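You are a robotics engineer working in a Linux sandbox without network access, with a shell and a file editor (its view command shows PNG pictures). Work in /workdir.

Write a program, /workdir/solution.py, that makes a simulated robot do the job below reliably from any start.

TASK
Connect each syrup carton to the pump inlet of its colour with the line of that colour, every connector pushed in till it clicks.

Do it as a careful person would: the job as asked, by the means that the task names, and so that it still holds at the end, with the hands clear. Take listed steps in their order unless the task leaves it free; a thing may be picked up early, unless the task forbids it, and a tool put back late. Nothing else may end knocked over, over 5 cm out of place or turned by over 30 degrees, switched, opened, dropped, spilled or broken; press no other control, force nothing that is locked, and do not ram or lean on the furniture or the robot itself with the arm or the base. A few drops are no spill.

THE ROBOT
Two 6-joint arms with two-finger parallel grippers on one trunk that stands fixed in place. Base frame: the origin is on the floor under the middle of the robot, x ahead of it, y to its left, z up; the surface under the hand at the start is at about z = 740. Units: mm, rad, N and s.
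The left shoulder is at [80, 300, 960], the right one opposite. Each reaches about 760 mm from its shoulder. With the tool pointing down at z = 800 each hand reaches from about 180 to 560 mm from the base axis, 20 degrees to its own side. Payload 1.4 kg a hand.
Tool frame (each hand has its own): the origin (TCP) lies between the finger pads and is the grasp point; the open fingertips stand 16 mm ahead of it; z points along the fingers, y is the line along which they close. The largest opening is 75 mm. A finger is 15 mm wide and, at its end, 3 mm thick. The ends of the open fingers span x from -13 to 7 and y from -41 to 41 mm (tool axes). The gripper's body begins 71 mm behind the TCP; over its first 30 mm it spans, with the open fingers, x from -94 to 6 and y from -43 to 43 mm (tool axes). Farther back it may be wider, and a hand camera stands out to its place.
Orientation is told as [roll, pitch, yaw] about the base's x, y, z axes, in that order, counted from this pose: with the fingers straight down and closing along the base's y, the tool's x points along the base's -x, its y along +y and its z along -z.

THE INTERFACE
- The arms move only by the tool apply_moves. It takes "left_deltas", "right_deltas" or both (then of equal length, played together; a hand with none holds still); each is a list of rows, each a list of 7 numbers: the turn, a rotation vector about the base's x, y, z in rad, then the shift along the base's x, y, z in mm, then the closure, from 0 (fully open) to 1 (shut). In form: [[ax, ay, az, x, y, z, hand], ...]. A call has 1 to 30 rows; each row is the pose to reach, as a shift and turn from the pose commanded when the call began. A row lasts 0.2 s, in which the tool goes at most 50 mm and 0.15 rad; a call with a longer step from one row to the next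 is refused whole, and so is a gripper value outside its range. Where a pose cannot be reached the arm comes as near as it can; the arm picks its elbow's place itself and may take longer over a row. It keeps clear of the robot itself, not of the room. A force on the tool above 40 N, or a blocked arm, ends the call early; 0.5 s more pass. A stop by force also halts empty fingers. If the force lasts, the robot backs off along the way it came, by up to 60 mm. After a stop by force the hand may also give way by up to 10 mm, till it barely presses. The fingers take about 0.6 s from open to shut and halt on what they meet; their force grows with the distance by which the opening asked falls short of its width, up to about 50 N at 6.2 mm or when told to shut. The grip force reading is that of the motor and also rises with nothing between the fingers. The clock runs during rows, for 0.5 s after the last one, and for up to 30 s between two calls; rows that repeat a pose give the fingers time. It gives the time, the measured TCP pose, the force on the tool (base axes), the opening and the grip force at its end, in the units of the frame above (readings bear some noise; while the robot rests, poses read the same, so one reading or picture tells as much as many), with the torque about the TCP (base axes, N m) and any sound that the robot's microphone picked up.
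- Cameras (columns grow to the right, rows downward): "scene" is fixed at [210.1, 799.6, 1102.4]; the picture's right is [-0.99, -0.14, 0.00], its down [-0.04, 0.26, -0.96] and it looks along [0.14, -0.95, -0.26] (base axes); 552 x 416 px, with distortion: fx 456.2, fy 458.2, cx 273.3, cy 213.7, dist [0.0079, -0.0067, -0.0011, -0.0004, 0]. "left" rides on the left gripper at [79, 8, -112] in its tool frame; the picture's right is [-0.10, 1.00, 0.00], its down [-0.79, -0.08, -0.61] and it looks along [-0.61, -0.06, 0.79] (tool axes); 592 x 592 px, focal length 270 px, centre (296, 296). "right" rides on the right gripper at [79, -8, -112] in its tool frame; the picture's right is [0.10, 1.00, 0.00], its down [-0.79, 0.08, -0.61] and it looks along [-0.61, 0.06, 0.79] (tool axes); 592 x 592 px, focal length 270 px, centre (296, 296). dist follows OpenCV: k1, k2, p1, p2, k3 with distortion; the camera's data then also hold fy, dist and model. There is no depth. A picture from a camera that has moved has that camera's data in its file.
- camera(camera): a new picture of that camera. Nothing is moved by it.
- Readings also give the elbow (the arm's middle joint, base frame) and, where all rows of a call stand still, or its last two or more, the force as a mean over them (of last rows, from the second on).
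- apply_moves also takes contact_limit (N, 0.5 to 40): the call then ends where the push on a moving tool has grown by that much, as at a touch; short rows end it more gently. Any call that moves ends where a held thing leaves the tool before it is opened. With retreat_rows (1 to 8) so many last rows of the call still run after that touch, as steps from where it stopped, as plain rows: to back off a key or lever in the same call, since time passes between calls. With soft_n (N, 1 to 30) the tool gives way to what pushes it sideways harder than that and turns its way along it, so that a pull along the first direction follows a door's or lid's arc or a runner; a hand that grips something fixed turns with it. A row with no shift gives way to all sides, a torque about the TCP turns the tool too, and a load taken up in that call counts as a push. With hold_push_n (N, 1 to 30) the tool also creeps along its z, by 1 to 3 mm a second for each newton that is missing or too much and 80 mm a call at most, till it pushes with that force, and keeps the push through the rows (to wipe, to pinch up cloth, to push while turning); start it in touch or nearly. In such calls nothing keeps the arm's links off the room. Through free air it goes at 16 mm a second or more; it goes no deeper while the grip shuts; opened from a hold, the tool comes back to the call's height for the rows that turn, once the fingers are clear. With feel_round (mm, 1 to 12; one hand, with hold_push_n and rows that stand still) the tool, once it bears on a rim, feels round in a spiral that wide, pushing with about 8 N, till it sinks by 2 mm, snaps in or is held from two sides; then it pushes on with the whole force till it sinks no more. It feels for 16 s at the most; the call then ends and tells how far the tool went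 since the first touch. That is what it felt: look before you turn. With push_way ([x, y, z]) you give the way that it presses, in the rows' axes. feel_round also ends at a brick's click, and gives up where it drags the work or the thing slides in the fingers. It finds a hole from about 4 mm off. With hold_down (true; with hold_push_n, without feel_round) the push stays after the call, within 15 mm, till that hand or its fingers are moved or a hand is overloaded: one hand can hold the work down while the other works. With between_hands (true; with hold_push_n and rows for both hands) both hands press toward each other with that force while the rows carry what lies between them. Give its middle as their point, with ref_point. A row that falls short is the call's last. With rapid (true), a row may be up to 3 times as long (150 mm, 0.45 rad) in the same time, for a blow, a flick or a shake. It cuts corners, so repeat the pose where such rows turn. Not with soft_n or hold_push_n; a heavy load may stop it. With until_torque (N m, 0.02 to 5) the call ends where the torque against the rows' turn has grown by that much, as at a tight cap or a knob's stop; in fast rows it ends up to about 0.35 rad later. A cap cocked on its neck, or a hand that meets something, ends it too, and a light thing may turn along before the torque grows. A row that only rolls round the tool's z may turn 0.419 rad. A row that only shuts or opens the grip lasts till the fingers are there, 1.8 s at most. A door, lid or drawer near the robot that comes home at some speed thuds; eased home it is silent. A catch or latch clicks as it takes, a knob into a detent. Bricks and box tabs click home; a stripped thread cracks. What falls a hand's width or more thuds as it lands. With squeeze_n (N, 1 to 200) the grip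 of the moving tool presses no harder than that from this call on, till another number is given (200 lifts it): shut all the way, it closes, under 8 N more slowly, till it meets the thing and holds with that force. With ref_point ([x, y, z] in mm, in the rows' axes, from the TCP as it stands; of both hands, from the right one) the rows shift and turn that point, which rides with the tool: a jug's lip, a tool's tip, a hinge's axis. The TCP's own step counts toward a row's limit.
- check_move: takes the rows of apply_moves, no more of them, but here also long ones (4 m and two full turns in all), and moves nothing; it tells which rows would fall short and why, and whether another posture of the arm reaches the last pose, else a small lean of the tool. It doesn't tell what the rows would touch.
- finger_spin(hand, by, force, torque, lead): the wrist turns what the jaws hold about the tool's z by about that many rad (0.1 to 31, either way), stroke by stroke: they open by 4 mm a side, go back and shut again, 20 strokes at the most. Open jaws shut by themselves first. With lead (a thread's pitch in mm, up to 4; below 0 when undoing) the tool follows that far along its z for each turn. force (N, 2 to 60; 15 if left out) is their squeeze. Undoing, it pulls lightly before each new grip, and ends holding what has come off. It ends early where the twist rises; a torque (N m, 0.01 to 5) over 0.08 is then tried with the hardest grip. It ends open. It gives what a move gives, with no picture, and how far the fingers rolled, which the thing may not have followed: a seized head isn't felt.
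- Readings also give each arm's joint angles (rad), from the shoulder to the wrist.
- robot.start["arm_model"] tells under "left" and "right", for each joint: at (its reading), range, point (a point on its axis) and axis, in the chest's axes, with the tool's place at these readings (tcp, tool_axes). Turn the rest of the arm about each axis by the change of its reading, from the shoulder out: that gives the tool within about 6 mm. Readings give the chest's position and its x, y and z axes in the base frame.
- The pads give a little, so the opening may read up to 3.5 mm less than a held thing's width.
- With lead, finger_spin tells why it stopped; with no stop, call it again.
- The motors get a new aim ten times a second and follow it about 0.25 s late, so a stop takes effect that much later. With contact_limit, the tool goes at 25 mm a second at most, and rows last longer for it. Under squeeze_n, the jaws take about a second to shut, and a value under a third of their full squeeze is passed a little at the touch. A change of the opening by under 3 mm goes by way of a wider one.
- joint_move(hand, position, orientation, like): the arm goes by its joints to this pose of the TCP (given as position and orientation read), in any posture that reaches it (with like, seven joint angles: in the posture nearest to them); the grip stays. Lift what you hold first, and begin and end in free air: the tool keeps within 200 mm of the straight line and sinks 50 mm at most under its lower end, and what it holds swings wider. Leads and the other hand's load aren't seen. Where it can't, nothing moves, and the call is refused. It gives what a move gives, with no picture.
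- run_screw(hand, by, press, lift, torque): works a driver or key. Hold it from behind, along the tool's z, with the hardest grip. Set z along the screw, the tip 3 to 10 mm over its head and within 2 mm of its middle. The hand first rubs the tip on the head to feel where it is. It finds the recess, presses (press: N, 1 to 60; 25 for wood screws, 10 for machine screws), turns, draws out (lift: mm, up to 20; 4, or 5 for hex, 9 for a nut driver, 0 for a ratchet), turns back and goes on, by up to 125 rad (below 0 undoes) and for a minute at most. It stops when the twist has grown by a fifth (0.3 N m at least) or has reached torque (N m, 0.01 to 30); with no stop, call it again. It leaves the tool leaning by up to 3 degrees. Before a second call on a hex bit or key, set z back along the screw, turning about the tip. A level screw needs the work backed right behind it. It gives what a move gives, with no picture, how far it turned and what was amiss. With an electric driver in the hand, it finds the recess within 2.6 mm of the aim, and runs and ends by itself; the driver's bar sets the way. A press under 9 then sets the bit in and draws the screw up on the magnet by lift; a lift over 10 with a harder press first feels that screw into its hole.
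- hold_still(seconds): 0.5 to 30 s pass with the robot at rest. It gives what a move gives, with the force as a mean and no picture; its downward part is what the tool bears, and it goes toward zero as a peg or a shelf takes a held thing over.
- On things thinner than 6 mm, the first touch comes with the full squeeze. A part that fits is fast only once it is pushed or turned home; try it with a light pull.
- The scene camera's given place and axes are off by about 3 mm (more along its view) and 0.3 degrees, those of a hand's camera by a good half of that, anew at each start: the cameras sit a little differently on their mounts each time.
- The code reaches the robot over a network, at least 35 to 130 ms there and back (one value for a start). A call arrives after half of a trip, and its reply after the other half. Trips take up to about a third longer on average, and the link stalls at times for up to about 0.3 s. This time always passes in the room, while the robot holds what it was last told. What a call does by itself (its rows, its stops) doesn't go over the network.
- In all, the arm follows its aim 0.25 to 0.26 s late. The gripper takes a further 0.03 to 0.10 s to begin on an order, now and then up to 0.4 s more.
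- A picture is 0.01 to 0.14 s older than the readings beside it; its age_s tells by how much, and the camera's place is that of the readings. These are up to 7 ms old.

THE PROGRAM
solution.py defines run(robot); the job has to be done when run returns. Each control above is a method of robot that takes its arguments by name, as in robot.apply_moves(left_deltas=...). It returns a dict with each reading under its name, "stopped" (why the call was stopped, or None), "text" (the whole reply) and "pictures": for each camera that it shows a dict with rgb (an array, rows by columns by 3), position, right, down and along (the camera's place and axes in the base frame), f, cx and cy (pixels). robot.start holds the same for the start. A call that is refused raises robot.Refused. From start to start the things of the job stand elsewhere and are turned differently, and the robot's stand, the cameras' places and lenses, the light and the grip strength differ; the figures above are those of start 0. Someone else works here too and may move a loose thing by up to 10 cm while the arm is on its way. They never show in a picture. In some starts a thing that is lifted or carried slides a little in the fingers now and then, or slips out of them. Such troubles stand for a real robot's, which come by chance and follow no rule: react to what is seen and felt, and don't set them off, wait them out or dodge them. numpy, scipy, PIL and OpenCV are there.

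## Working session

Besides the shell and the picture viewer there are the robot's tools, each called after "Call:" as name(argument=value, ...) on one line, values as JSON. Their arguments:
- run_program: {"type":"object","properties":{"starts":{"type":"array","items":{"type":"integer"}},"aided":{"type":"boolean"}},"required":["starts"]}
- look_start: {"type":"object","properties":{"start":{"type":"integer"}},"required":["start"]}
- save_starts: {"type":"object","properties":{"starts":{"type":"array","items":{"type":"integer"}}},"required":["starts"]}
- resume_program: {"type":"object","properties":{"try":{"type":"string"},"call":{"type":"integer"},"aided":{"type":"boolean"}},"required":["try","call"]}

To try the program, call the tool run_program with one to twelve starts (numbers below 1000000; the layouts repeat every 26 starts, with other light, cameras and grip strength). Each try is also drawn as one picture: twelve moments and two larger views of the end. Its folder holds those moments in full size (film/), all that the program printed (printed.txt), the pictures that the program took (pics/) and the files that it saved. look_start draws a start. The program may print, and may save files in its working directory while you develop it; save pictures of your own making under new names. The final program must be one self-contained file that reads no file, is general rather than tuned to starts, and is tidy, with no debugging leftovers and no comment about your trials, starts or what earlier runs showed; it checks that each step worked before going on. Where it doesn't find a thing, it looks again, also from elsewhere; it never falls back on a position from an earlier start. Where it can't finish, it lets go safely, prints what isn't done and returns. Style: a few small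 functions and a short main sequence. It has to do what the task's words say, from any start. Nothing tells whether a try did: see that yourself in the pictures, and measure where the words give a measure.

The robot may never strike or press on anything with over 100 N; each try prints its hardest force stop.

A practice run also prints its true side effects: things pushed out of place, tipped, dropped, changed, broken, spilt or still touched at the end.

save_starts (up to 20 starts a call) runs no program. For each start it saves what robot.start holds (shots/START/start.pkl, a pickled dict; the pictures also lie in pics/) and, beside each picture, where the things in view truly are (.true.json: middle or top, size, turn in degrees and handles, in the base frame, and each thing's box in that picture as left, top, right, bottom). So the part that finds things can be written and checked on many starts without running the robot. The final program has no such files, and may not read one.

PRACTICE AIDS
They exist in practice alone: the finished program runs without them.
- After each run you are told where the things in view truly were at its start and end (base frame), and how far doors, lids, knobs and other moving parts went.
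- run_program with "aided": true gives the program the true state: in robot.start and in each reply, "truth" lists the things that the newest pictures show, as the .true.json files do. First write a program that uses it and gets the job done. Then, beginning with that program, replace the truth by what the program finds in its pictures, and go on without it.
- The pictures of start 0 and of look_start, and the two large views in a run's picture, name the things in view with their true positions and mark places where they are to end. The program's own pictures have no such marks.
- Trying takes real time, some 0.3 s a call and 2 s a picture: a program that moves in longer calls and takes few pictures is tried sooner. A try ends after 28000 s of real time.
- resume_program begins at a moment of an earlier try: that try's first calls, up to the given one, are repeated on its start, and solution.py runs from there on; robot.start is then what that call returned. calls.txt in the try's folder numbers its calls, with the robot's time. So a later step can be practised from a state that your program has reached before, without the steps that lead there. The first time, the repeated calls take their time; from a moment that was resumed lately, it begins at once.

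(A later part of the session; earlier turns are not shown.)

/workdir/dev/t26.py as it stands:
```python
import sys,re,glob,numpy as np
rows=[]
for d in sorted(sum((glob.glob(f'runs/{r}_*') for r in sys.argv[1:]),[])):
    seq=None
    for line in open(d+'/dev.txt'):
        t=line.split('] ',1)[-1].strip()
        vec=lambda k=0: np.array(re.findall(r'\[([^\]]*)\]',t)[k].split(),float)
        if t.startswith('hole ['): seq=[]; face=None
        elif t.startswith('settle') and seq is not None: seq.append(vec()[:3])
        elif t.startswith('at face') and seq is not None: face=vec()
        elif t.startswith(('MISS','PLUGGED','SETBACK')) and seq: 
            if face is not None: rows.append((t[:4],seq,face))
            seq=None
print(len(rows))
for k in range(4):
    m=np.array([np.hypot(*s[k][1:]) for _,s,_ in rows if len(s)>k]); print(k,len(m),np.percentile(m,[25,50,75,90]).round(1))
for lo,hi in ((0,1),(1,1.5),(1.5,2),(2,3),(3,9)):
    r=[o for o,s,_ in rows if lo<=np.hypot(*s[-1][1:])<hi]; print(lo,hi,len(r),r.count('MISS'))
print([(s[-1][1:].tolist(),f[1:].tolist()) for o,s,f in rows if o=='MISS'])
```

```bash
cd /workdir && grep -n -E "SETBACK|PLUGGED|fetch" runs/024_start58/dev.txt | cut -c1-170 | head -50; awk 'NR>=40 && NR<=75' runs/024_start58/dev.txt | cut -c1-150
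```

```text
9:[32] fetch ('yellow', 'carton') right 0.84 True [ -64.2 -258.   747.8] 10
31:[56] PLUGGED ('yellow', 'carton') True 81.8 [([519.0, -315.0, 789.0], 0.0, 92), ([462.0, -207.0, 749.0], 20.0, 90)]
36:[63] fetch ('red', 'carton') left 0.5 False [-198.1  280.6  747.5] 22
46:[80] fetch ('red', 'carton') left 0.84 True [-77.3 278.9 748.2] -3
74:[110] SETBACK the red line is caught
78:[118] fetch ('red', 'carton') left 0.84 True [-79.1 295.6 748. ] -1
91:[132] SETBACK the red line is caught
94:[138] SETBACK a connector is out of reach
101:[150] fetch ('orange', 'carton') right 0.84 True [-101.9  108.9  748.4] -21
111:[163] fetch ('green', 'carton') left 0.84 True [-130.7    4.7  747.9] -12
140:[194] SETBACK the green line is caught
142:[200] fetch ('green', 'carton') left 0.84 True [-67.  185.3 748.1] -2
177:[237] PLUGGED ('green', 'carton') True 349.1 [([519.0, 159.0, 790.0], 1.0, 89), ([444.0, 14.0, 748.0], -37.0, 90)]
179:[239] fetch ('green', 'pump') left 0.84 True [-90.2  34.7 748.1] -37
219:[282] SETBACK the green line holds the hand back
221:[288] fetch ('green', 'pump') left 0.84 True [-61.4  49.8 747.9] -26
223:[290] SETBACK the green connector is not where it was seen
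226:[294] fetch ('green', 'pump') left 0.84 True [-52.9  67.4 748.2] -18
246:[317] PLUGGED ('green', 'pump') True 464.8 [([519.0, 159.0, 790.0], 0.0, 90), ([518.0, 64.0, 790.0], 0.0, 90)]
251:[328] fetch ('orange', 'carton') right 0.84 True [-99.7 -91.3 748.3] 2
270:[350] PLUGGED ('orange', 'carton') True 515.7 [([519.0, -201.0, 790.0], -2.0, 91), ([433.0, -25.0, 748.0], 48.0, 90)]
272:[352] fetch ('orange', 'pump') right 0.84 True [-100.3   -6.2  748.2] 48
301:[383] SETBACK the orange line is caught
303:[389] fetch ('orange', 'pump') right 0.84 True [-64.4  -8.  748. ] 41
365:[455] SETBACK the orange line holds the hand back
367:[461] fetch ('orange', 'pump') right 0.84 True [-77.   -2.1 748. ] 45
390:[486] PLUGGED ('orange', 'pump') True 716.0 [([519.0, -201.0, 790.0], -1.0, 91), ([518.0, -104.0, 790.0], 0.0, 90)]
396:[495] fetch ('red', 'pump') left 0.84 True [-145.6  108.8  748.1] -45
423:[526] PLUGGED ('red', 'pump') True 768.9 [([508.0, 189.0, 748.0], 26.0, 90), ([518.0, 8.0, 790.0], 0.0, 90)]
428:[535] fetch ('yellow', 'pump') right 0.84 True [ -70.7 -187.4  748.2] 20
455:[565] PLUGGED ('yellow', 'pump') True 822.6 [([519.0, -314.0, 790.0], -3.0, 91), ([518.0, -49.0, 790.0], 2.0, 90)]
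458:[574] SETBACK a connector is out of reach
462:[586] SETBACK a connector is out of reach
[68]    bear [-5.8  1.2  0.1  0.6  1.2 -1.1] [-4.3  1.2 16.5]
[69]    bear [-5.4  2.7 -0.2  0.7  1.2 -0.5] [-11.8   3.5  19.3]
[70]    bear [-5.5  1.3 -0.1  0.7  1.1 -0.5] [-12.6   5.6  22.5]
[71]   shut [12.3 -5.8 -0.5 -1.3 -2.5  0.9] t=99 p=[334.  251.9 758.1] F=[-4.1  1.8  5. ] op=15.6
[78]   found red [([425.0, 156.0], -16, 0.72), ([451.0, 258.0], -3, 0.97)]
[80]   found red [([426.0, 157.0], -13, 0.97), ([452.0, 258.0], -2, 0.7)]
[80] fetch ('red', 'carton') left 0.84 True [-77.3 278.9 748.2] -3
[82]   prefit [ 1.7  0.2 -0.5] 0 0.95
[83]    settle [ 2.5  2.3  1.6 -0.2 -0.4  0.4]
[84]    settle [-0.   0.9  0.2 -0.  -0.2  0. ]
[85]    bear [-6.3  1.  -1.5  0.1  1.7  0.1] [-6.5  2.8 13.3]
[86]    bear [-6.1  1.3 -1.3  0.2  1.6  0.2] [-11.1   4.2  16.9]
[87]    bear [-6.4  1.3 -1.8  0.2  1.6  0.2] [-13.1   4.   22.1]
[88]    bear [-5.7  1.  -1.5  0.6  1.1 -0.6] [-16.4   3.6  24.5]
[89]   shut [ 8.7 -5.5 -1.1 -0.3 -2.5 -1.4] t=122 p=[445.5 253.3 756. ] F=[-3.3  0.6  4.4] op=15.2
[91]    carry [-2.6 -0.2 -1.9] [454.4 321.4 840. ]
[92]   held [ 0.   1.4  1.9 -0.  -1.5  0. ] 0.71 ['redc', 'grec']
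[94]    settle [ 0.8 -1.6  1.8  0.2 -0.1 -0.4]
[95]   hole [-0.  -1.   0.2] [527.8 276.1 790. ] -0.3
[96]    settle [-4.7 -2.3 -2.9 -0.1  0.9 -0.5]
[97]    settle [-4.6 -0.7 -3.6 -0.2  1.2 -0.2]
[98]    settle [-4.5 -1.  -4.2 -0.1  0.7 -0.2]
[99]    settle [-4.4 -2.  -4.  -0.1  1.4 -0.2]
[100]    settle [-4.2 -1.1 -3.3 -0.3  1.1 -0.3]
[101]    settle [-4.4 -1.2 -3.3 -0.3  0.6 -0.5]
[102]    settle [-4.2 -0.9 -3.3  0.1  1.4 -0.3]
[103]   at face [-10.7   1.3  -9.5]
[104]   push 19 [-8.2  1.1 -7.2] [ 0.   0.9 -0.1] [-7.3 -0.4  3.3]
[105]   >> apply_moves stopped in row 7 (left hand): the arm was blocked; the commanded pose is now the measured one []
[105]   push 27 [-9.4  1.2 -6.9] [ 0.   0.7 -0.1] [ 2.2 -0.5 -3.4]
[106]   push 0 [-10.3   1.3  -8.3] [ 0.   1.  -0.1] [ 1.1 -1.7  0.4]
[106] MISS ('red', 'carton') [([506.0, 274.0, 781.0], 0.0, 90), ([445.0, 150.0, 748.0], -27.0, 90)]
[107]   push -3 [-24.9   1.8 -19.8] [ 0.2  3.4 -0.2] [ 2.1 -0.6  0.1]
[109]    carry [18.1  8.9 14.5] [454.4 320.1 840. ]
[110] SETBACK the red line is caught
[116]   found red [([449.0, 275.0], -1, 0.97)]
```

```bash
cd /workdir && for s in 53 59 61 77; do echo "== $s"; grep -A10 "slid in" runs/024_start$s/dev.txt | grep -E "slid|bear|shut" | cut -c1-110 | head -26; done
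```

```text
== 53
[343]   slid in [ 0.  23.7  0. ]
[345]    bear [ 1.3  4.1 -1.3  0.6  0.4  0.5] [-5.   3.6  3.7]
[346]    bear [-3.7  2.3 -2.6 -0.2  0.4  0.3] [ 5.4 -0.3 -3.5]
[347]    bear [-1.   0.  -1.1  0.2  1.2 -0. ] [-2.1  2.3 -4.7]
[348]    bear [ 2.2 -0.4  2.8 -0.1 -0.6  0. ] [1.3 0.7 5.3]
[349]    bear [ 1.4 -0.8  1.7 -0.2 -0.4 -0. ] [0.1 1.1 5.6]
[350]   shut [ 0.9 -1.3  0.4 -0.4 -0.3 -0.2] t=535 p=[458.4 189.  757.5] F=[-0.4  1.1  6.8] op=15.6
[428]   slid in [  0.  -40.3   0. ]
[430]    bear [ 3.3 -2.4  0.7 -0.3 -0.4 -0.4] [-6.6 -3.   3.1]
[431]    bear [-3.  -1.7 -0.3  0.1  0.4 -0.5] [ 6.  -0.1 -4.9]
[432]    bear [-0.7 -0.  -3.2 -0.6  0.5  0.4] [-5.4 -2.4  3.8]
[433]    bear [-2.2  0.4 -2.3  0.1  0.2 -0.2] [ 5.4 -0.3 -3.8]
[434]    bear [ 4.4 -0.5  7.  -0.1 -0.9 -0.1] [-6.  -0.3  4.6]
[435]    bear [ 3.3  1.4  3.7  0.3 -1.6  0.1] [ 0.  -0.3  4.5]
[436]    bear [ 4.4 -0.7  1.8  0.4 -0.1 -0.5] [-4.4 -0.5  4.7]
[437]    bear [ 1.   0.3  2.1  0.1 -1.2  0.2] [ 2.7 -0.2  3. ]
[438]   shut [-0.3  0.7  0.4 -0.1 -1.   0.5] t=667 p=[ 451.9 -224.7  757.5] F=[ 1.6 -1.   2.5] op=15.6
== 59
[264]   slid in [ 0.  24.6  0. ]
[266]    bear [-9.5  5.2 -8.4  0.5  2.6  0.5] [-5.8  3.4  2.1]
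[267]    bear [-3.1  1.5 -2.2  0.2  0.6  0.2] [-1.6  1.5 -4. ]
[268]    bear [ 1.5  0.1  0.9  0.2 -0.2 -0.3] [-1.2  1.7 -4. ]
[269]    bear [ 8.1 -2.   6.4 -0.5 -2.  -0. ] [-0.4  0.6  4.8]
[270]    bear [ 1.3 -0.2  1.1 -0.  -0.1 -0. ] [0.9 1.2 3.1]
[271]   shut [ 0.5 -0.4 -0.5  0.   0.2 -0.1] t=416 p=[432.9 201.1 756.6] F=[1.4 1.5 3.2] op=15.5
[304]   slid in [  0.  -35.2   0. ]
[306]    bear [-2.2 -7.2 -3.6 -0.4  0.5 -0.9] [-6.3 -4.   3.6]
[307]    bear [-1.6 -3.5 -2.1 -0.4  1.4 -0.6] [-1.8 -2.9 -5.3]
[308]    bear [-1.8 -1.1 -1.3 -0.1  0.1 -0.3] [ 5.6 -1.7 -2.8]
[309]    bear [ 4.9  0.8  5.8  0.1 -1.7 -0. ] [-5.7 -2.2  6. ]
[310]    bear [ 4.8  0.8  4.5  0.1 -1.6 -0.1] [-4.6 -4.   7.5]
[311]    bear [ 4.2  1.1  3.9  0.1 -1.3  0. ] [-5.2 -2.   5.7]
[312]    bear [ 4.   0.3  3.2  0.1 -1.2 -0.1] [-5.7 -2.2  6.9]
[313]   shut [ 2.5  1.5  0.7  0.3 -0.6  0.3] t=476 p=[ 441.3 -227.2  757.8] F=[-4.1 -1.6  6.6] op=15.5
== 61
[308]   slid in [ 0. 35.  0.]
[310]    bear [12.2  3.8 10.6  0.3 -1.4  1.7] [-3.9  4.3  3.6]
[311]    bear [10.4 -0.1 10.1 -1.  -2.4  0.9] [3.7 2.9 5.9]
[312]    bear [ 5.2  0.2  4.4 -0.2 -1.3  0.5] [3.9 2.6 5.3]
[313]    bear [-2.   0.1 -1.4  0.   0.3 -0.2] [3.2 3.2 5.1]
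[314]    bear [ 4.4 -2.7  8.  -0.7 -1.6  0.3] [-2.1  4.3 10. ]
[315]    bear [ 6.2 -2.9  5.5 -0.6 -1.1 -0.4] [-4.8  3.3  9.8]
[316]    bear [ 3.4 -0.3  4.1 -0.7 -1.   0.5] [ 3.2  2.4 10.3]
[317]    bear [ 4.3 -1.8  3.9 -0.4 -1.   0. ] [-2.1  5.3 10.1]
[318]   shut [ 0.8 -3.7  0.1  0.1 -0.4 -1. ] t=473 p=[409.7 133.7 757.2] F=[-2.5  3.9 10.4] op=15.3
[343]   slid in [  0.  -40.2   0. ]
[345]    bear [-5.1 -6.3 -4.4 -0.8  1.2 -1.3] [-2.7 -4.9  5.1]
[346]    bear [-2.9 -4.  -2.6 -0.6  0.8 -1. ] [-4.3 -4.5 -0.2]
[347]    bear [-2.8 -2.4 -2.5 -0.7  0.7 -0.6] [-4.5 -4.3 -2.5]
[348]    bear [-2.1 -1.5 -2.  -0.5  0.6 -0.4] [-3.1 -3.1 -3.7]
[349]    bear [ 6.2  2.3  5.9  0.4 -1.3  0.5] [-6.5 -1.2  7.5]
[350]    bear [ 4.1  0.6  4.4  0.3 -1.2  0.1] [-1.2 -1.3  7.6]
[351]    bear [ 3.8 -0.1  3.7  0.1 -1.1 -0.1] [-1.8 -2.7  7.9]
[352]    bear [ 3.9 -0.1  3.4  0.1 -1.2 -0.1] [-3.7 -2.9  9.2]
[353]   shut [ 1.9  0.4  0.   0.2 -0.6  0.1] t=523 p=[ 413.9 -261.1  757.1] F=[-2.9 -2.6  7. ] op=15.6
== 77
[433]   slid in [ 0.  51.3  0. ]
[435]    bear [-1.  22.  -1.3  3.1  1.   2.2] [-7.6  8.1  5.5]
[436]    bear [-2.  19.3 -3.4  3.   1.1  2.4] [-12.   11.8   7.5]
[437]    bear [-2.1 13.3 -3.3  2.1  0.7  2.2] [-9.1 12.7  6.8]
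[438]    bear [-1.7  9.6 -3.9  1.8  0.6  1.8] [-8.6 11.5  6.1]
[439]    bear [-2.3  9.4 15.7  1.9 -0.2  1.2] [-15.7  16.   23.2]
[440]    bear [-2.1 14.8 16.7  3.  -0.2  2.1] [-4.   1.2  4.4]
[441]    bear [-2.1 15.4 16.5  3.4 -0.4  2.4] [-2.6  1.7  4.9]
[451]   slid in [ 0.  53.9  0. ]
[453]    bear [-5.6 15.1 -8.   2.1  2.   1.1] [-7.2  8.   4.3]
[454]    bear [-4.7 12.4 -5.5  2.4  1.4  1.4] [-4.8  5.9 -0.1]
[455]    bear [-4.8 12.1 -5.6  2.3  1.4  1.5] [-5.3  7.2 -1.4]
[456]    bear [-4.5 10.6 -5.1  2.1  1.3  1.3] [-6.2  8.5 -1.7]
[457]    bear [-3.7  7.6 15.4  1.9  0.9  1. ] [-22.2  16.6  24.5]
[458]    bear [-3.9 12.5 16.6  3.1  0.7  1.9] [-3.7  1.2  5. ]
[459]    bear [-3.5 13.4 16.8  3.5  0.3  2.2] [-4.3  0.8  5.2]
[473]   slid in [ 0.  58.9  0. ]
[475]    bear [-3.2 17.9 -2.6  2.7  1.4  2. ] [-8.5  7.1  5.6]
[476]    bear [-2.7 15.1 -2.9  2.3  1.1  1.8] [-10.3  11.1   8.9]
[477]    bear [-2.6 14.2 -4.2  2.3  1.   1.9] [-9.2 13.3 11.2]
[478]    bear [-3.  13.  -4.2  2.3  1.   1.7] [-11.4  15.4  10.3]
[479]    bear [-2.9 17.9 18.8  3.8  0.7  2.9] [-4.6  1.9  4.7]
[480]    bear [-3.7 18.1 17.6  4.4  0.3  3.1] [-4.1  1.8  4.7]
[481]    bear [-3.9 19.1 15.6  4.9  0.1  3.5] [-3.7  2.   5.8]
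[495]   slid in [ 0.  64.4  0. ]
[497]    bear [-6.  22.8 -4.4  3.5  2.1  3. ] [-9.7  8.5  6.6]
```

```bash
cd /workdir && grep -E "SETBACK|PLUGGED|fetch|aside|outer|rank|landed|dragged|MISS" runs/024_start77/dev.txt | cut -c1-190 | head -60
```

```text
[22] outer ('yellow', 'carton') [(array([ -92.7, -273. ]), -25), (array([ -76.3, -206.7]), -32)]
[22] fetch ('yellow', 'carton') right 0.84 True [ -92.7 -273.   747.9] -25
[34] dragged [([473.0, -457.0, 832.0], 1.0, 88), ([501.0, -333.0, 750.0], 14.0, 82)]
[47] MISS ('yellow', 'carton') [([515.0, -375.0, 792.0], -2.0, 87), ([483.0, -316.0, 749.0], -1.0, 86)]
[62] PLUGGED ('yellow', 'carton') True 89.8 [([519.0, -375.0, 789.0], -2.0, 92), ([483.0, -316.0, 749.0], -1.0, 88)]
[67] outer ('red', 'carton') [(array([-155.4,  195.9]), -26), (array([-115.2,  272.9]), -25)]
[67] fetch ('red', 'carton') left 0.84 True [-115.2  272.9  748.1] -25
[78] dragged [([470.0, 305.0, 835.0], 0.0, 92), ([387.0, 126.0, 750.0], -54.0, 86)]
[95] MISS ('red', 'carton') [([506.0, 224.0, 783.0], -1.0, 91), ([388.0, 114.0, 750.0], -49.0, 85)]
[116] MISS ('red', 'carton') [([506.0, 227.0, 780.0], -1.0, 90), ([393.0, 114.0, 750.0], -45.0, 85)]
[137] PLUGGED ('red', 'carton') True 201.4 [([519.0, 226.0, 789.0], -1.0, 92), ([390.0, 109.0, 750.0], -53.0, 84)]
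[143] rank ('orange', 'carton') True [0, 0]
[150] rank ('green', 'carton') False [0, 0]
[154] fetch ('green', 'carton') right 0.84 False [-186.4 -129.6  747.9] 37
[172] fetch ('green', 'carton') left 0.84 True [-93.5 -73.6 748.2] 11
[187] aside ('yellow', 'carton') [ -33.9 -179.1] 20
[204] fetch ('orange', 'carton') right 0.84 True [-91.7  73.1 748.4] -25
[231] MISS ('orange', 'carton') [([507.0, -250.0, 786.0], -1.0, 91), ([458.0, 15.0, 749.0], 52.0, 90)]
[235] SETBACK the orange line is caught
[243] fetch ('orange', 'carton') right 0.84 True [ -78.7 -182.2  748.5] -42
[267] PLUGGED ('orange', 'carton') True 398.2 [([519.0, -252.0, 790.0], -1.0, 91), ([446.0, 20.0, 749.0], 62.0, 90)]
[269] fetch ('orange', 'pump') right 0.84 True [-86.8  90.2 748.4] 62
[300] MISS ('orange', 'pump') [([519.0, -253.0, 790.0], -1.0, 91), ([506.0, -157.0, 779.0], 0.0, 88)]
[321] MISS ('orange', 'pump') [([519.0, -253.0, 790.0], -1.0, 91), ([506.0, -156.0, 782.0], 0.0, 88)]
[342] PLUGGED ('orange', 'pump') True 509.3 [([519.0, -253.0, 790.0], -1.0, 91), ([519.0, -154.0, 790.0], 0.0, 90)]
[345] landed [([428.0, 25.0, 847.0], 0.0, 89), ([424.0, -76.0, 750.0], -20.0, 83)]
[351] aside ('red', 'carton') [-28.8 187.8] -4
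[356] fetch ('green', 'carton') left 0.84 True [-96.   90.4 748. ] -3
[381] PLUGGED ('green', 'carton') True 574.3 [([518.0, 115.0, 790.0], 0.0, 91), ([435.0, -46.0, 748.0], -43.0, 90)]
[383] fetch ('green', 'pump') right 0.84 True [-98.1  24.4 748.1] -42
[408] MISS ('green', 'pump') [([518.0, 115.0, 790.0], 0.0, 91), ([505.0, 17.0, 792.0], 1.0, 89)]
[426] PLUGGED ('green', 'pump') True 647.1 [([518.0, 115.0, 790.0], 0.0, 91), ([518.0, 14.0, 790.0], 0.0, 90)]
[431] fetch ('red', 'pump') left 0.84 True [-28.5 188.8 748.4] 0
[445] SETBACK the red connector was not gripped
[449] fetch ('red', 'pump') left 0.84 True [-28.6 186.2 748.2] -3
[463] SETBACK the red connector was not gripped
[471] fetch ('red', 'pump') left 0.84 True [-28.7 181.2 748.4] -7
[485] SETBACK the red connector was not gripped
[493] fetch ('red', 'pump') left 0.84 True [-28.7 175.7 748.4] -10
[507] SETBACK the red connector was not gripped
[510] fetch ('yellow', 'pump') right 0.84 True [ -56.7 -212.6  748.2] 13
[539] PLUGGED ('yellow', 'pump') True 803.2 [([519.0, -375.0, 790.0], -4.0, 91), ([518.0, -99.0, 790.0], 2.0, 91)]
[548] fetch ('red', 'pump') left 0.84 True [-28.1 157.3 748.2] -17
[575] PLUGGED ('red', 'pump') True 856.3 [([519.0, 224.0, 790.0], 3.0, 91), ([518.0, -41.0, 790.0], -1.0, 90)]
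[585] fetch ('green', 'carton') left 0.84 True [-25.9 184.8 747.9] 20
[599] SETBACK the green line is caught
[605] fetch ('green', 'carton') left 0.84 True [-83.1 210.6 748.1] 36
[632] MISS ('green', 'carton') [([505.0, 111.0, 793.0], 2.0, 87), ([518.0, 14.0, 790.0], 0.0, 91)]
[652] MISS ('green', 'carton') [([514.0, 111.0, 800.0], 2.0, 89), ([518.0, 14.0, 790.0], 0.0, 91)]
[669] MISS ('green', 'carton') [([505.0, 114.0, 795.0], 1.0, 88), ([518.0, 14.0, 790.0], 0.0, 91)]
[688] MISS ('green', 'carton') [([505.0, 112.0, 793.0], 1.0, 88), ([518.0, 14.0, 790.0], 0.0, 91)]
[704] MISS ('green', 'carton') [([501.0, 109.0, 792.0], 2.0, 86), ([518.0, 14.0, 790.0], 0.0, 91)]
[721] MISS ('green', 'carton') [([504.0, 110.0, 798.0], 1.0, 87), ([518.0, 14.0, 790.0], 0.0, 91)]
[723] SETBACK the green connector did not go into the carton
[729] fetch ('green', 'carton') left 0.84 True [-88.7 213.  749. ] 36
[750] MISS ('green', 'carton') [([506.0, 112.0, 794.0], 2.0, 88), ([518.0, 14.0, 790.0], 0.0, 91)]
[767] MISS ('green', 'carton') [([506.0, 113.0, 786.0], 1.0, 87), ([518.0, 14.0, 790.0], 0.0, 91)]
[789] PLUGGED ('green', 'carton') True 1183.0 [([519.0, 111.0, 790.0], 0.0, 91), ([518.0, 14.0, 790.0], 0.0, 91)]
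```

View /workdir/runs/024_start77/film.png

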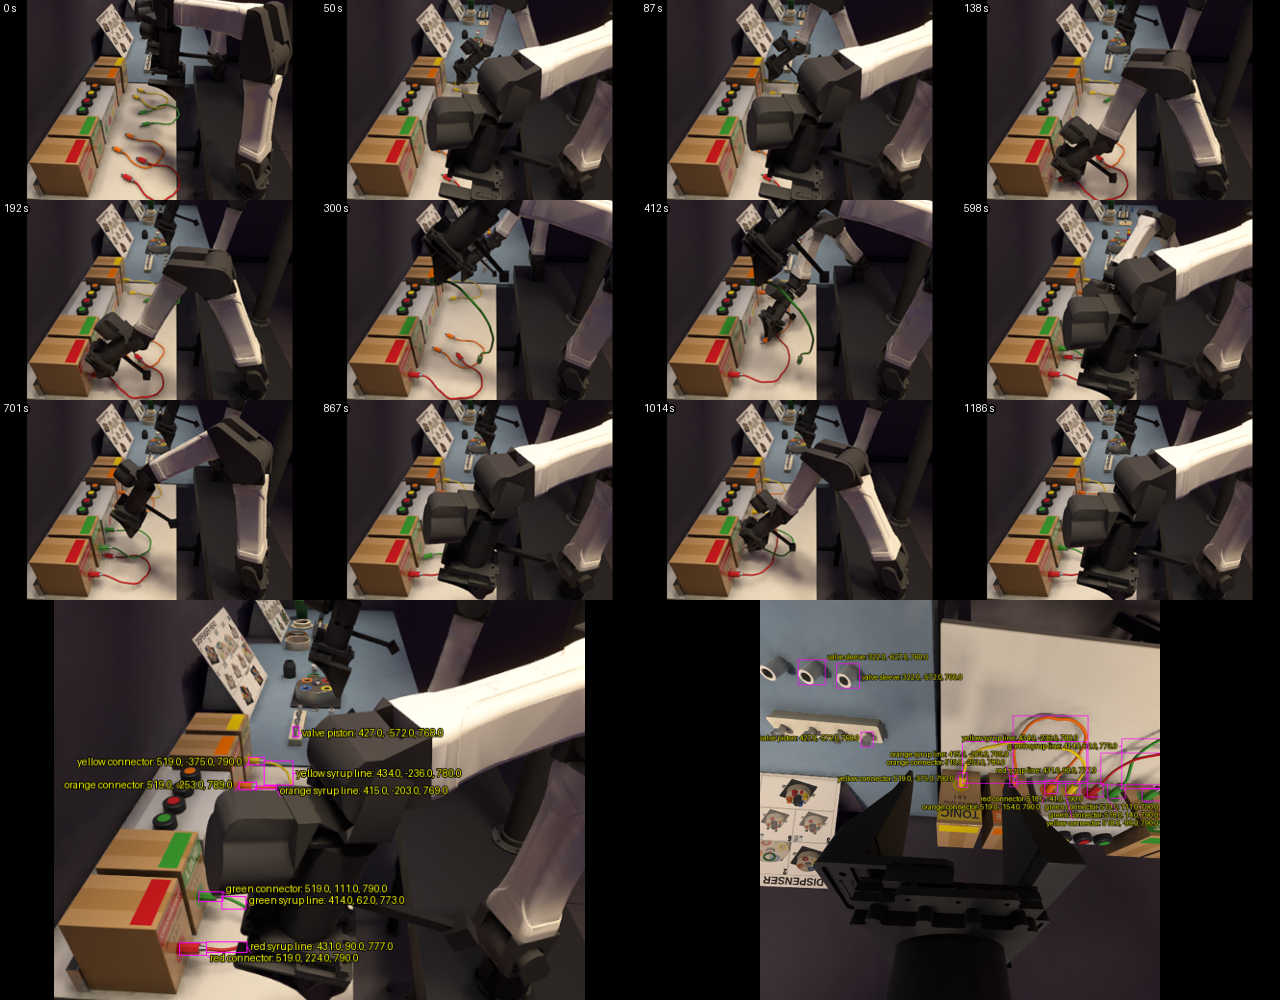

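```bash
cd /workdir && for d in runs/024_*; do echo "== $d"; grep -E "\] aside|fetch \('(red|yellow)', 'pump'\)" $d/dev.txt | cut -c1-100; done
```

```text
== runs/024_start53
[154] aside ('red', 'carton') [-85.  189.5] -28
[275] aside ('yellow', 'carton') [ -72.2 -186.4] 22
[341] fetch ('red', 'pump') left 0.84 True [-64.5 208.5 748. ] -21
[426] fetch ('yellow', 'pump') right 0.84 True [ -69.8 -199.   748.1] 22
== runs/024_start54
[120] aside ('yellow', 'carton') [-143.5 -192.4] 45
[135] aside ('yellow', 'carton') [-128.4 -169.8] 47
[206] aside ('red', 'carton') [-60.8 197.7] -12
[278] fetch ('red', 'pump') left 0.84 True [-60.6 198.5 748.2] -14
[320] fetch ('yellow', 'pump') right 0.84 True [ -71.3 -203.9  748.1] 19
== runs/024_start58
[326] aside ('yellow', 'carton') [ -70.6 -187.5] 20
[495] fetch ('red', 'pump') left 0.84 True [-145.6  108.8  748.1] -45
[535] fetch ('yellow', 'pump') right 0.84 True [ -70.7 -187.4  748.2] 20
== runs/024_start59
[119] aside ('red', 'carton') [-159.8  194.2] -53
[129] aside ('red', 'carton') [-137.6  165.4] -53
[200] aside ('yellow', 'carton') [ -94.3 -170.5] 35
[262] fetch ('red', 'pump') left 0.84 True [-69.5 217.8 748.3] -13
[302] fetch ('yellow', 'pump') right 0.84 True [ -62.2 -203.7  748.4] 15
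== runs/024_start60
[116] aside ('yellow', 'carton') [ -88.5 -165.2] 32
[187] aside ('red', 'carton') [-64.2 194.4] -17
[245] fetch ('red', 'pump') left 0.84 True [-66.  194.1 748.2] -19
[277] fetch ('yellow', 'pump') right 0.84 True [ -67.3 -206.7  748.2] 15
== runs/024_start61
[161] aside ('yellow', 'carton') [ -64.6 -190.1] 22
[230] aside ('red', 'carton') [-78.8 174.5] -29
[306] fetch ('red', 'pump') left 0.84 True [-65.  204.3 748.3] -22
[341] fetch ('yellow', 'pump') right 0.84 True [ -64.4 -189.3  748.4] 23
== runs/024_start62
[196] aside ('yellow', 'carton') [-111.1 -155.7] 42
[270] fetch ('red', 'pump') left 0.84 True [-93.1 239.1 747.8] -31
[300] fetch ('yellow', 'pump') right 0.84 True [ -69.6 -206.2  748.4] 18
== runs/024_start64
[152] aside ('red', 'carton') [-73.8 133.1] -39
[376] aside ('yellow', 'carton') [ -64.6 -187.6] 18
[530] fetch ('red', 'pump') left 0.84 True [-45.9 200.1 748.2] -16
[563] fetch ('yellow', 'pump') right 0.84 True [ -39.3 -205.6  748.3] 13
== runs/024_start67
[119] aside ('red', 'carton') [-156.   151.1] -65
[199] aside ('yellow', 'carton') [-169.4 -205.8] 57
[214] aside ('yellow', 'carton') [-155.9 -156.7] 67
[288] fetch ('red', 'pump') left 0.84 True [-61.4 225.4 748.2] -7
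[338] fetch ('yellow', 'pump') right 0.84 True [ -75.4 -202.   748.3] 21
== runs/024_start71
[133] aside ('yellow', 'carton') [ -72.3 -182.8] 26
[217] aside ('red', 'carton') [-79.2 183.2] -28
[286] fetch ('red', 'pump') right 0.84 True [-71.1 209.7 748.1] -21
[320] fetch ('yellow', 'pump') right 0.84 True [ -82.6 -199.8  748. ] 25
== runs/024_start72
[174] aside ('yellow', 'carton') [ -97.4 -120.9] 50
[257] aside ('red', 'carton') [-64.7 198.2] -14
[334] fetch ('red', 'pump') left 0.84 True [-64.5 197.2 748.4] -14
[374] fetch ('yellow', 'pump') right 0.84 True [ -59.1 -189.4  748.2] 24
== runs/024_start77
[187] aside ('yellow', 'carton') [ -33.9 -179.1] 20
[351] aside ('red', 'carton') [-28.8 187.8] -4
[431] fetch ('red', 'pump') left 0.84 True [-28.5 188.8 748.4] 0
[449] fetch ('red', 'pump') left 0.84 True [-28.6 186.2 748.2] -3
[471] fetch ('red', 'pump') left 0.84 True [-28.7 181.2 748.4] -7
[493] fetch ('red', 'pump') left 0.84 True [-28.7 175.7 748.4] -10
[510] fetch ('yellow', 'pump') right 0.84 True [ -56.7 -212.6  748.2] 13
[548] fetch ('red', 'pump') left 0.84 True [-28.1 157.3 748.2] -17
```

```bash
cd /workdir && cat > dev/t29.py <<'E'
import sys,re,glob,numpy as np
np.set_printoptions(precision=1,suppress=True,linewidth=200)
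face=[];miss=[];al=[]
for d in glob.glob(f'runs/{sys.argv[1]}_*'):
    L=open(d+'/dev.txt').read().split('\n')
    for i,l in enumerate(L):
        v=lambda l:[float(x) for x in re.findall(r'-?\d+\.?\d*',l.split(']',1)[1].split('[')[1])]
        if 'at face' in l and 'at face' not in L[i+1]: face.append(v(l)[0])
        if 'at face' in l and 'settle' in L[i-1]: al.append(v(L[i-1])[0])
        if 'MISS' in l: miss.append(v(L[i-1])[0])
for n,a in (('face',face),('along',al),('miss',miss)): print(n,len(a),np.percentile(a,[0,2,10,50,90,98,100]))
E
python3 dev/t29.py 022; python3 dev/t29.py 024; python3 dev/t25.py 022 | tail -12;  python3 dev/t26.py 022 | tail
```

```text
face 109 [-9.6 -9.3 -1.7  0.9  4.4  7.3  8.4]
along 109 [-3.3 -3.  -1.6 -0.3  0.9  1.9  2.4]
miss 18 [-11.6 -11.6 -11.6   1.9  10.2  12.1  12.9]
face 126 [-16.1 -13.8  -8.   -0.4   4.5  10.7  11.1]
along 126 [-9.  -7.9 -3.5 -0.3  1.   1.7  3.3]
miss 37 [-17.7 -17.3 -14.   -1.3  10.6  14.   20.8]
46 185 opr g-1,-3 face -1 9/0/90 |19: 9,3 14/0/91 |27: 14,2 19/0/91 PLUG
46 210 gpl g-2,-1 face -1 8/0/90 |19: 10,2 14/0/90 |27: 14,2 18/0/91 PLUG
46 263 rpl g6,8 face 1 6/2/90 |19: 11,3 13/1/87 |27: 16,2 18/1/87 PLUG
46 296 ypr g5,3 face -1 9/0/90 |19: 4,2 14/0/91 |27: 10,3 18/0/90 PLUG
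51 42 ycr g-2,-2 face -1 9/0/89 |19: 9,2 13/0/90 |27: 12,2 16/0/90 |30: 16,3 19/0/90 PLUG
51 73 rcl g-1,-1 face -2 9/0/89 |19: 8,1 13/0/90 |27: 10,2 15/0/90 |30: 14,2 19/0/90 PLUG
51 284 gcl g2,0 face -1 8/0/90 |19: 10,1 13/0/91 |27: 16,1 18/0/91 PLUG
51 302 gcl g2,0 face -1 18/0/91 |19: 9,3 18/0/91 |27: 11,2 18/0/91 |30: 13,3 18/0/91 PLUG
51 325 opr g-1,-2 face -1 7/0/90 |19: 8,2 13/0/91 |27: 13,1 18/0/91 PLUG
51 350 gpl g-0,-1 face 0 8/0/89 |19: 7,2 14/0/90 |27: 12,3 18/0/90 PLUG
51 380 rpl g-0,-2 face -0 8/0/89 |19: 11,2 14/0/90 |27: 16,1 18/0/90 PLUG
51 459 ypr g-3,-4 face 0 7/0/90 |19: 8,2 13/0/91 |27: 13,2 18/0/91 PLUG
0 109 [0.8 1.3 1.6 2.6]
1 73 [0.6 1.  1.6 2.1]
2 40 [0.6 1.1 1.9 3.2]
3 21 [1.2 1.9 2.4 3.3]
0 1 89 10
1 1.5 7 1
1.5 2 4 1
2 3 5 4
3 9 4 2
[([1.8, 1.6], [-0.6, -1.2]), ([-0.4, -2.0], [-0.7, 5.0]), ([-0.4, -0.4], [-1.7, -3.1]), ([-1.6, -3.5], [-2.3, -3.4]), ([0.3, -0.1], [-1.0, -8.8]), ([-0.1, -1.9], [-2.4, -4.9]), ([-1.7, -3.0], [-0.6, -5.7]), ([-0.7, -2.2], [-2.0, -11.3]), ([0.1, -2.9], [0.3, 3.7]), ([0.9, 0.2], [1.4, 0.4]), ([-0.9, 0.1], [-3.0, 0.4]), ([1.3, 0.3], [1.3, 0.6]), ([0.2, -0.1], [0.6, 0.2]), ([0.6, -0.1], [-0.5, 0.6]), ([0.1, -0.3], [-0.9, -2.5]), ([0.8, 0.5], [0.2, -0.8]), ([-0.1, 0.2], [1.6, -1.5]), ([-0.2, -0.4], [0.8, -1.1])]
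```

```bash
cd /workdir && awk 'NR>=76 && NR<=97' runs/024_start58/dev.txt | cut -c1-170; grep -B3 "out of reach" runs/024_start62/dev.txt runs/024_start58/dev.txt | cut -c1-170|tail -20; grep -E "SETBACK|fetch|outer" runs/024_start62/dev.txt | head -8 | cut -c1-170; grep ports runs/024_start58/dev.txt runs/024_start62/dev.txt
```

```text
[118]   found red [([440.0, 152.0], -19, 1.0), ([449.0, 274.0], 0, 0.63)]
[118] outer ('red', 'carton') [(array([-88.2, 173. ]), -19), (array([-79.1, 295.6]), -1)]
[118] fetch ('red', 'carton') left 0.84 True [-79.1 295.6 748. ] -1
[120]   prefit [ 2.1 -0.1 -0.8] 0 0.96
[121]    settle [ 3.9  0.7  4.2 -0.2 -1.   0.3]
[122]    settle [ 2.5 -0.1  3.1 -0.  -0.6  0. ]
[123]    bear [-8.2  0.7 -1.4  0.2  1.2  0.1] [-3.3  2.5 11.4]
[124]    bear [-7.6  0.7 -1.2  0.1  1.1  0.1] [-18.1   2.9  18.2]
[125]    bear [-7.5  1.2 -1.8  0.   1.3  0.1] [-23.5   2.   22.4]
[126]    bear [-7.6  0.  -2.2  0.1  1.3 -0.1] [-27.1   4.6  27.9]
[127]   >> apply_moves stopped in row 1 (left hand): the force on the tool passed its limit at 40 N (the readings are from after the stop); the commanded pose is now the 
[128]   shut [ 2.2 -1.2 -1.4 -0.1 -0.4 -0.3] t=175 p=[437.5 273.4 755.7] F=[ 3.5 -0.1 -0.3] op=15.6
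[130]    carry [-7.3  3.9  1.6] [445.1 361.1 840. ]
[130] dragged [([474.0, 365.0, 833.0], 2.0, 89), ([436.0, 160.0, 750.0], -50.0, 84)]
[131]    carry [-18.5  -1.9  -9.6] [448.3 321.5 840. ]
[132] SETBACK the red line is caught
[138]   found red [([418.0, 172.0], -41, 1.0), ([453.0, 362.0], 9, 0.97)]
[138] outer ('red', 'carton') [(array([-110.7,  193. ]), -41), (array([-74.9, 382.5]), 9)]
[138] SETBACK a connector is out of reach
[138] saved s1
[144]   found orange [([457.0, 167.0], -22, 0.9), ([427.0, 88.0], -21, 0.97)]
[144] rank ('orange', 'carton') True [0, 0]
runs/024_start62/dev.txt-[77] PLUGGED ('yellow', 'carton') True 113.9 [([517.0, -214.0, 790.0], -1.0, 91), ([421.0, -74.0, 748.0], 43.0, 90)]
runs/024_start62/dev.txt-[80]   found red [([450.0, 319.0], -31, 0.97), ([493.0, 392.0], -29, 0.97)]
runs/024_start62/dev.txt-[80] outer ('red', 'carton') [(array([-93.1, 240.7]), -31), (array([-50.7, 313.3]), -29)]
runs/024_start62/dev.txt:[80] SETBACK a connector is out of reach
--
runs/024_start58/dev.txt-[132] SETBACK the red line is caught
runs/024_start58/dev.txt-[138]   found red [([418.0, 172.0], -41, 1.0), ([453.0, 362.0], 9, 0.97)]
runs/024_start58/dev.txt-[138] outer ('red', 'carton') [(array([-110.7,  193. ]), -41), (array([-74.9, 382.5]), 9)]
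runs/024_start58/dev.txt:[138] SETBACK a connector is out of reach
--
runs/024_start58/dev.txt-[565] PLUGGED ('yellow', 'pump') True 822.6 [([519.0, -314.0, 790.0], -3.0, 91), ([518.0, -49.0, 790.0], 2.0, 90)]
runs/024_start58/dev.txt-[572] OPEN ('red', 'carton')
runs/024_start58/dev.txt-[574]   found red [([503.0, 189.0], 25, 0.97)]
runs/024_start58/dev.txt:[574] SETBACK a connector is out of reach
runs/024_start58/dev.txt-[582] OPEN ('red', 'carton')
runs/024_start58/dev.txt-[584]   found red [([502.0, 189.0], 22, 0.73)]
runs/024_start58/dev.txt-[586]   found red [([502.0, 189.0], 25, 0.96)]
runs/024_start58/dev.txt:[586] SETBACK a connector is out of reach
[36] outer ('yellow', 'carton') [(array([-103.7, -282.8]), 37), (array([-153.9, -214.1]), 37)]
[36] fetch ('yellow', 'carton') right 0.5 False [-103.7 -282.8  747.8] 37
[56] fetch ('yellow', 'carton') right 0.84 True [ -91.5 -280.5  748.1] 9
[80] outer ('red', 'carton') [(array([-93.1, 240.7]), -31), (array([-50.7, 313.3]), -29)]
[80] SETBACK a connector is out of reach
[87] fetch ('orange', 'carton') right 0.84 True [-91.9  44.  748.2] 13
[101] fetch ('green', 'carton') left 0.84 True [-167.2   15.9  748.1] 38
[123] fetch ('green', 'pump') left 0.84 True [-88.6  30.4 748. ] -37
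runs/024_start58/dev.txt:[14] ports [('redp', [528.0, 9.0], 0, 4), ('orap', [528.0, -103.0], 0, 4), ('yelp', [528.0, -47.0], 0, 4), ('grep', [528.0, 66.0], 0, 5), ('redc', [527.0, 278.0], -1, 4), ('orac', [509.0, -198.0], -1, 5), ('yelc', [528.0, -315.0], 0, 3), ('grec', [516.0, 151.0], 4, 4)]
runs/024_start62/dev.txt:[14] ports [('redp', [543.0, 108.0], 0, 5), ('orap', [543.0, -5.0], 0, 4), ('yelp', [543.0, 52.0], 0, 4), ('grep', [543.0, 165.0], 0, 4), ('redc', [541.0, 387.0], -1, 3), ('orac', [523.0, -89.0], -2, 4), ('yelc', [528.0, -215.0], 1, 4), ('grec', [526.0, 254.0], 2, 5)]
```

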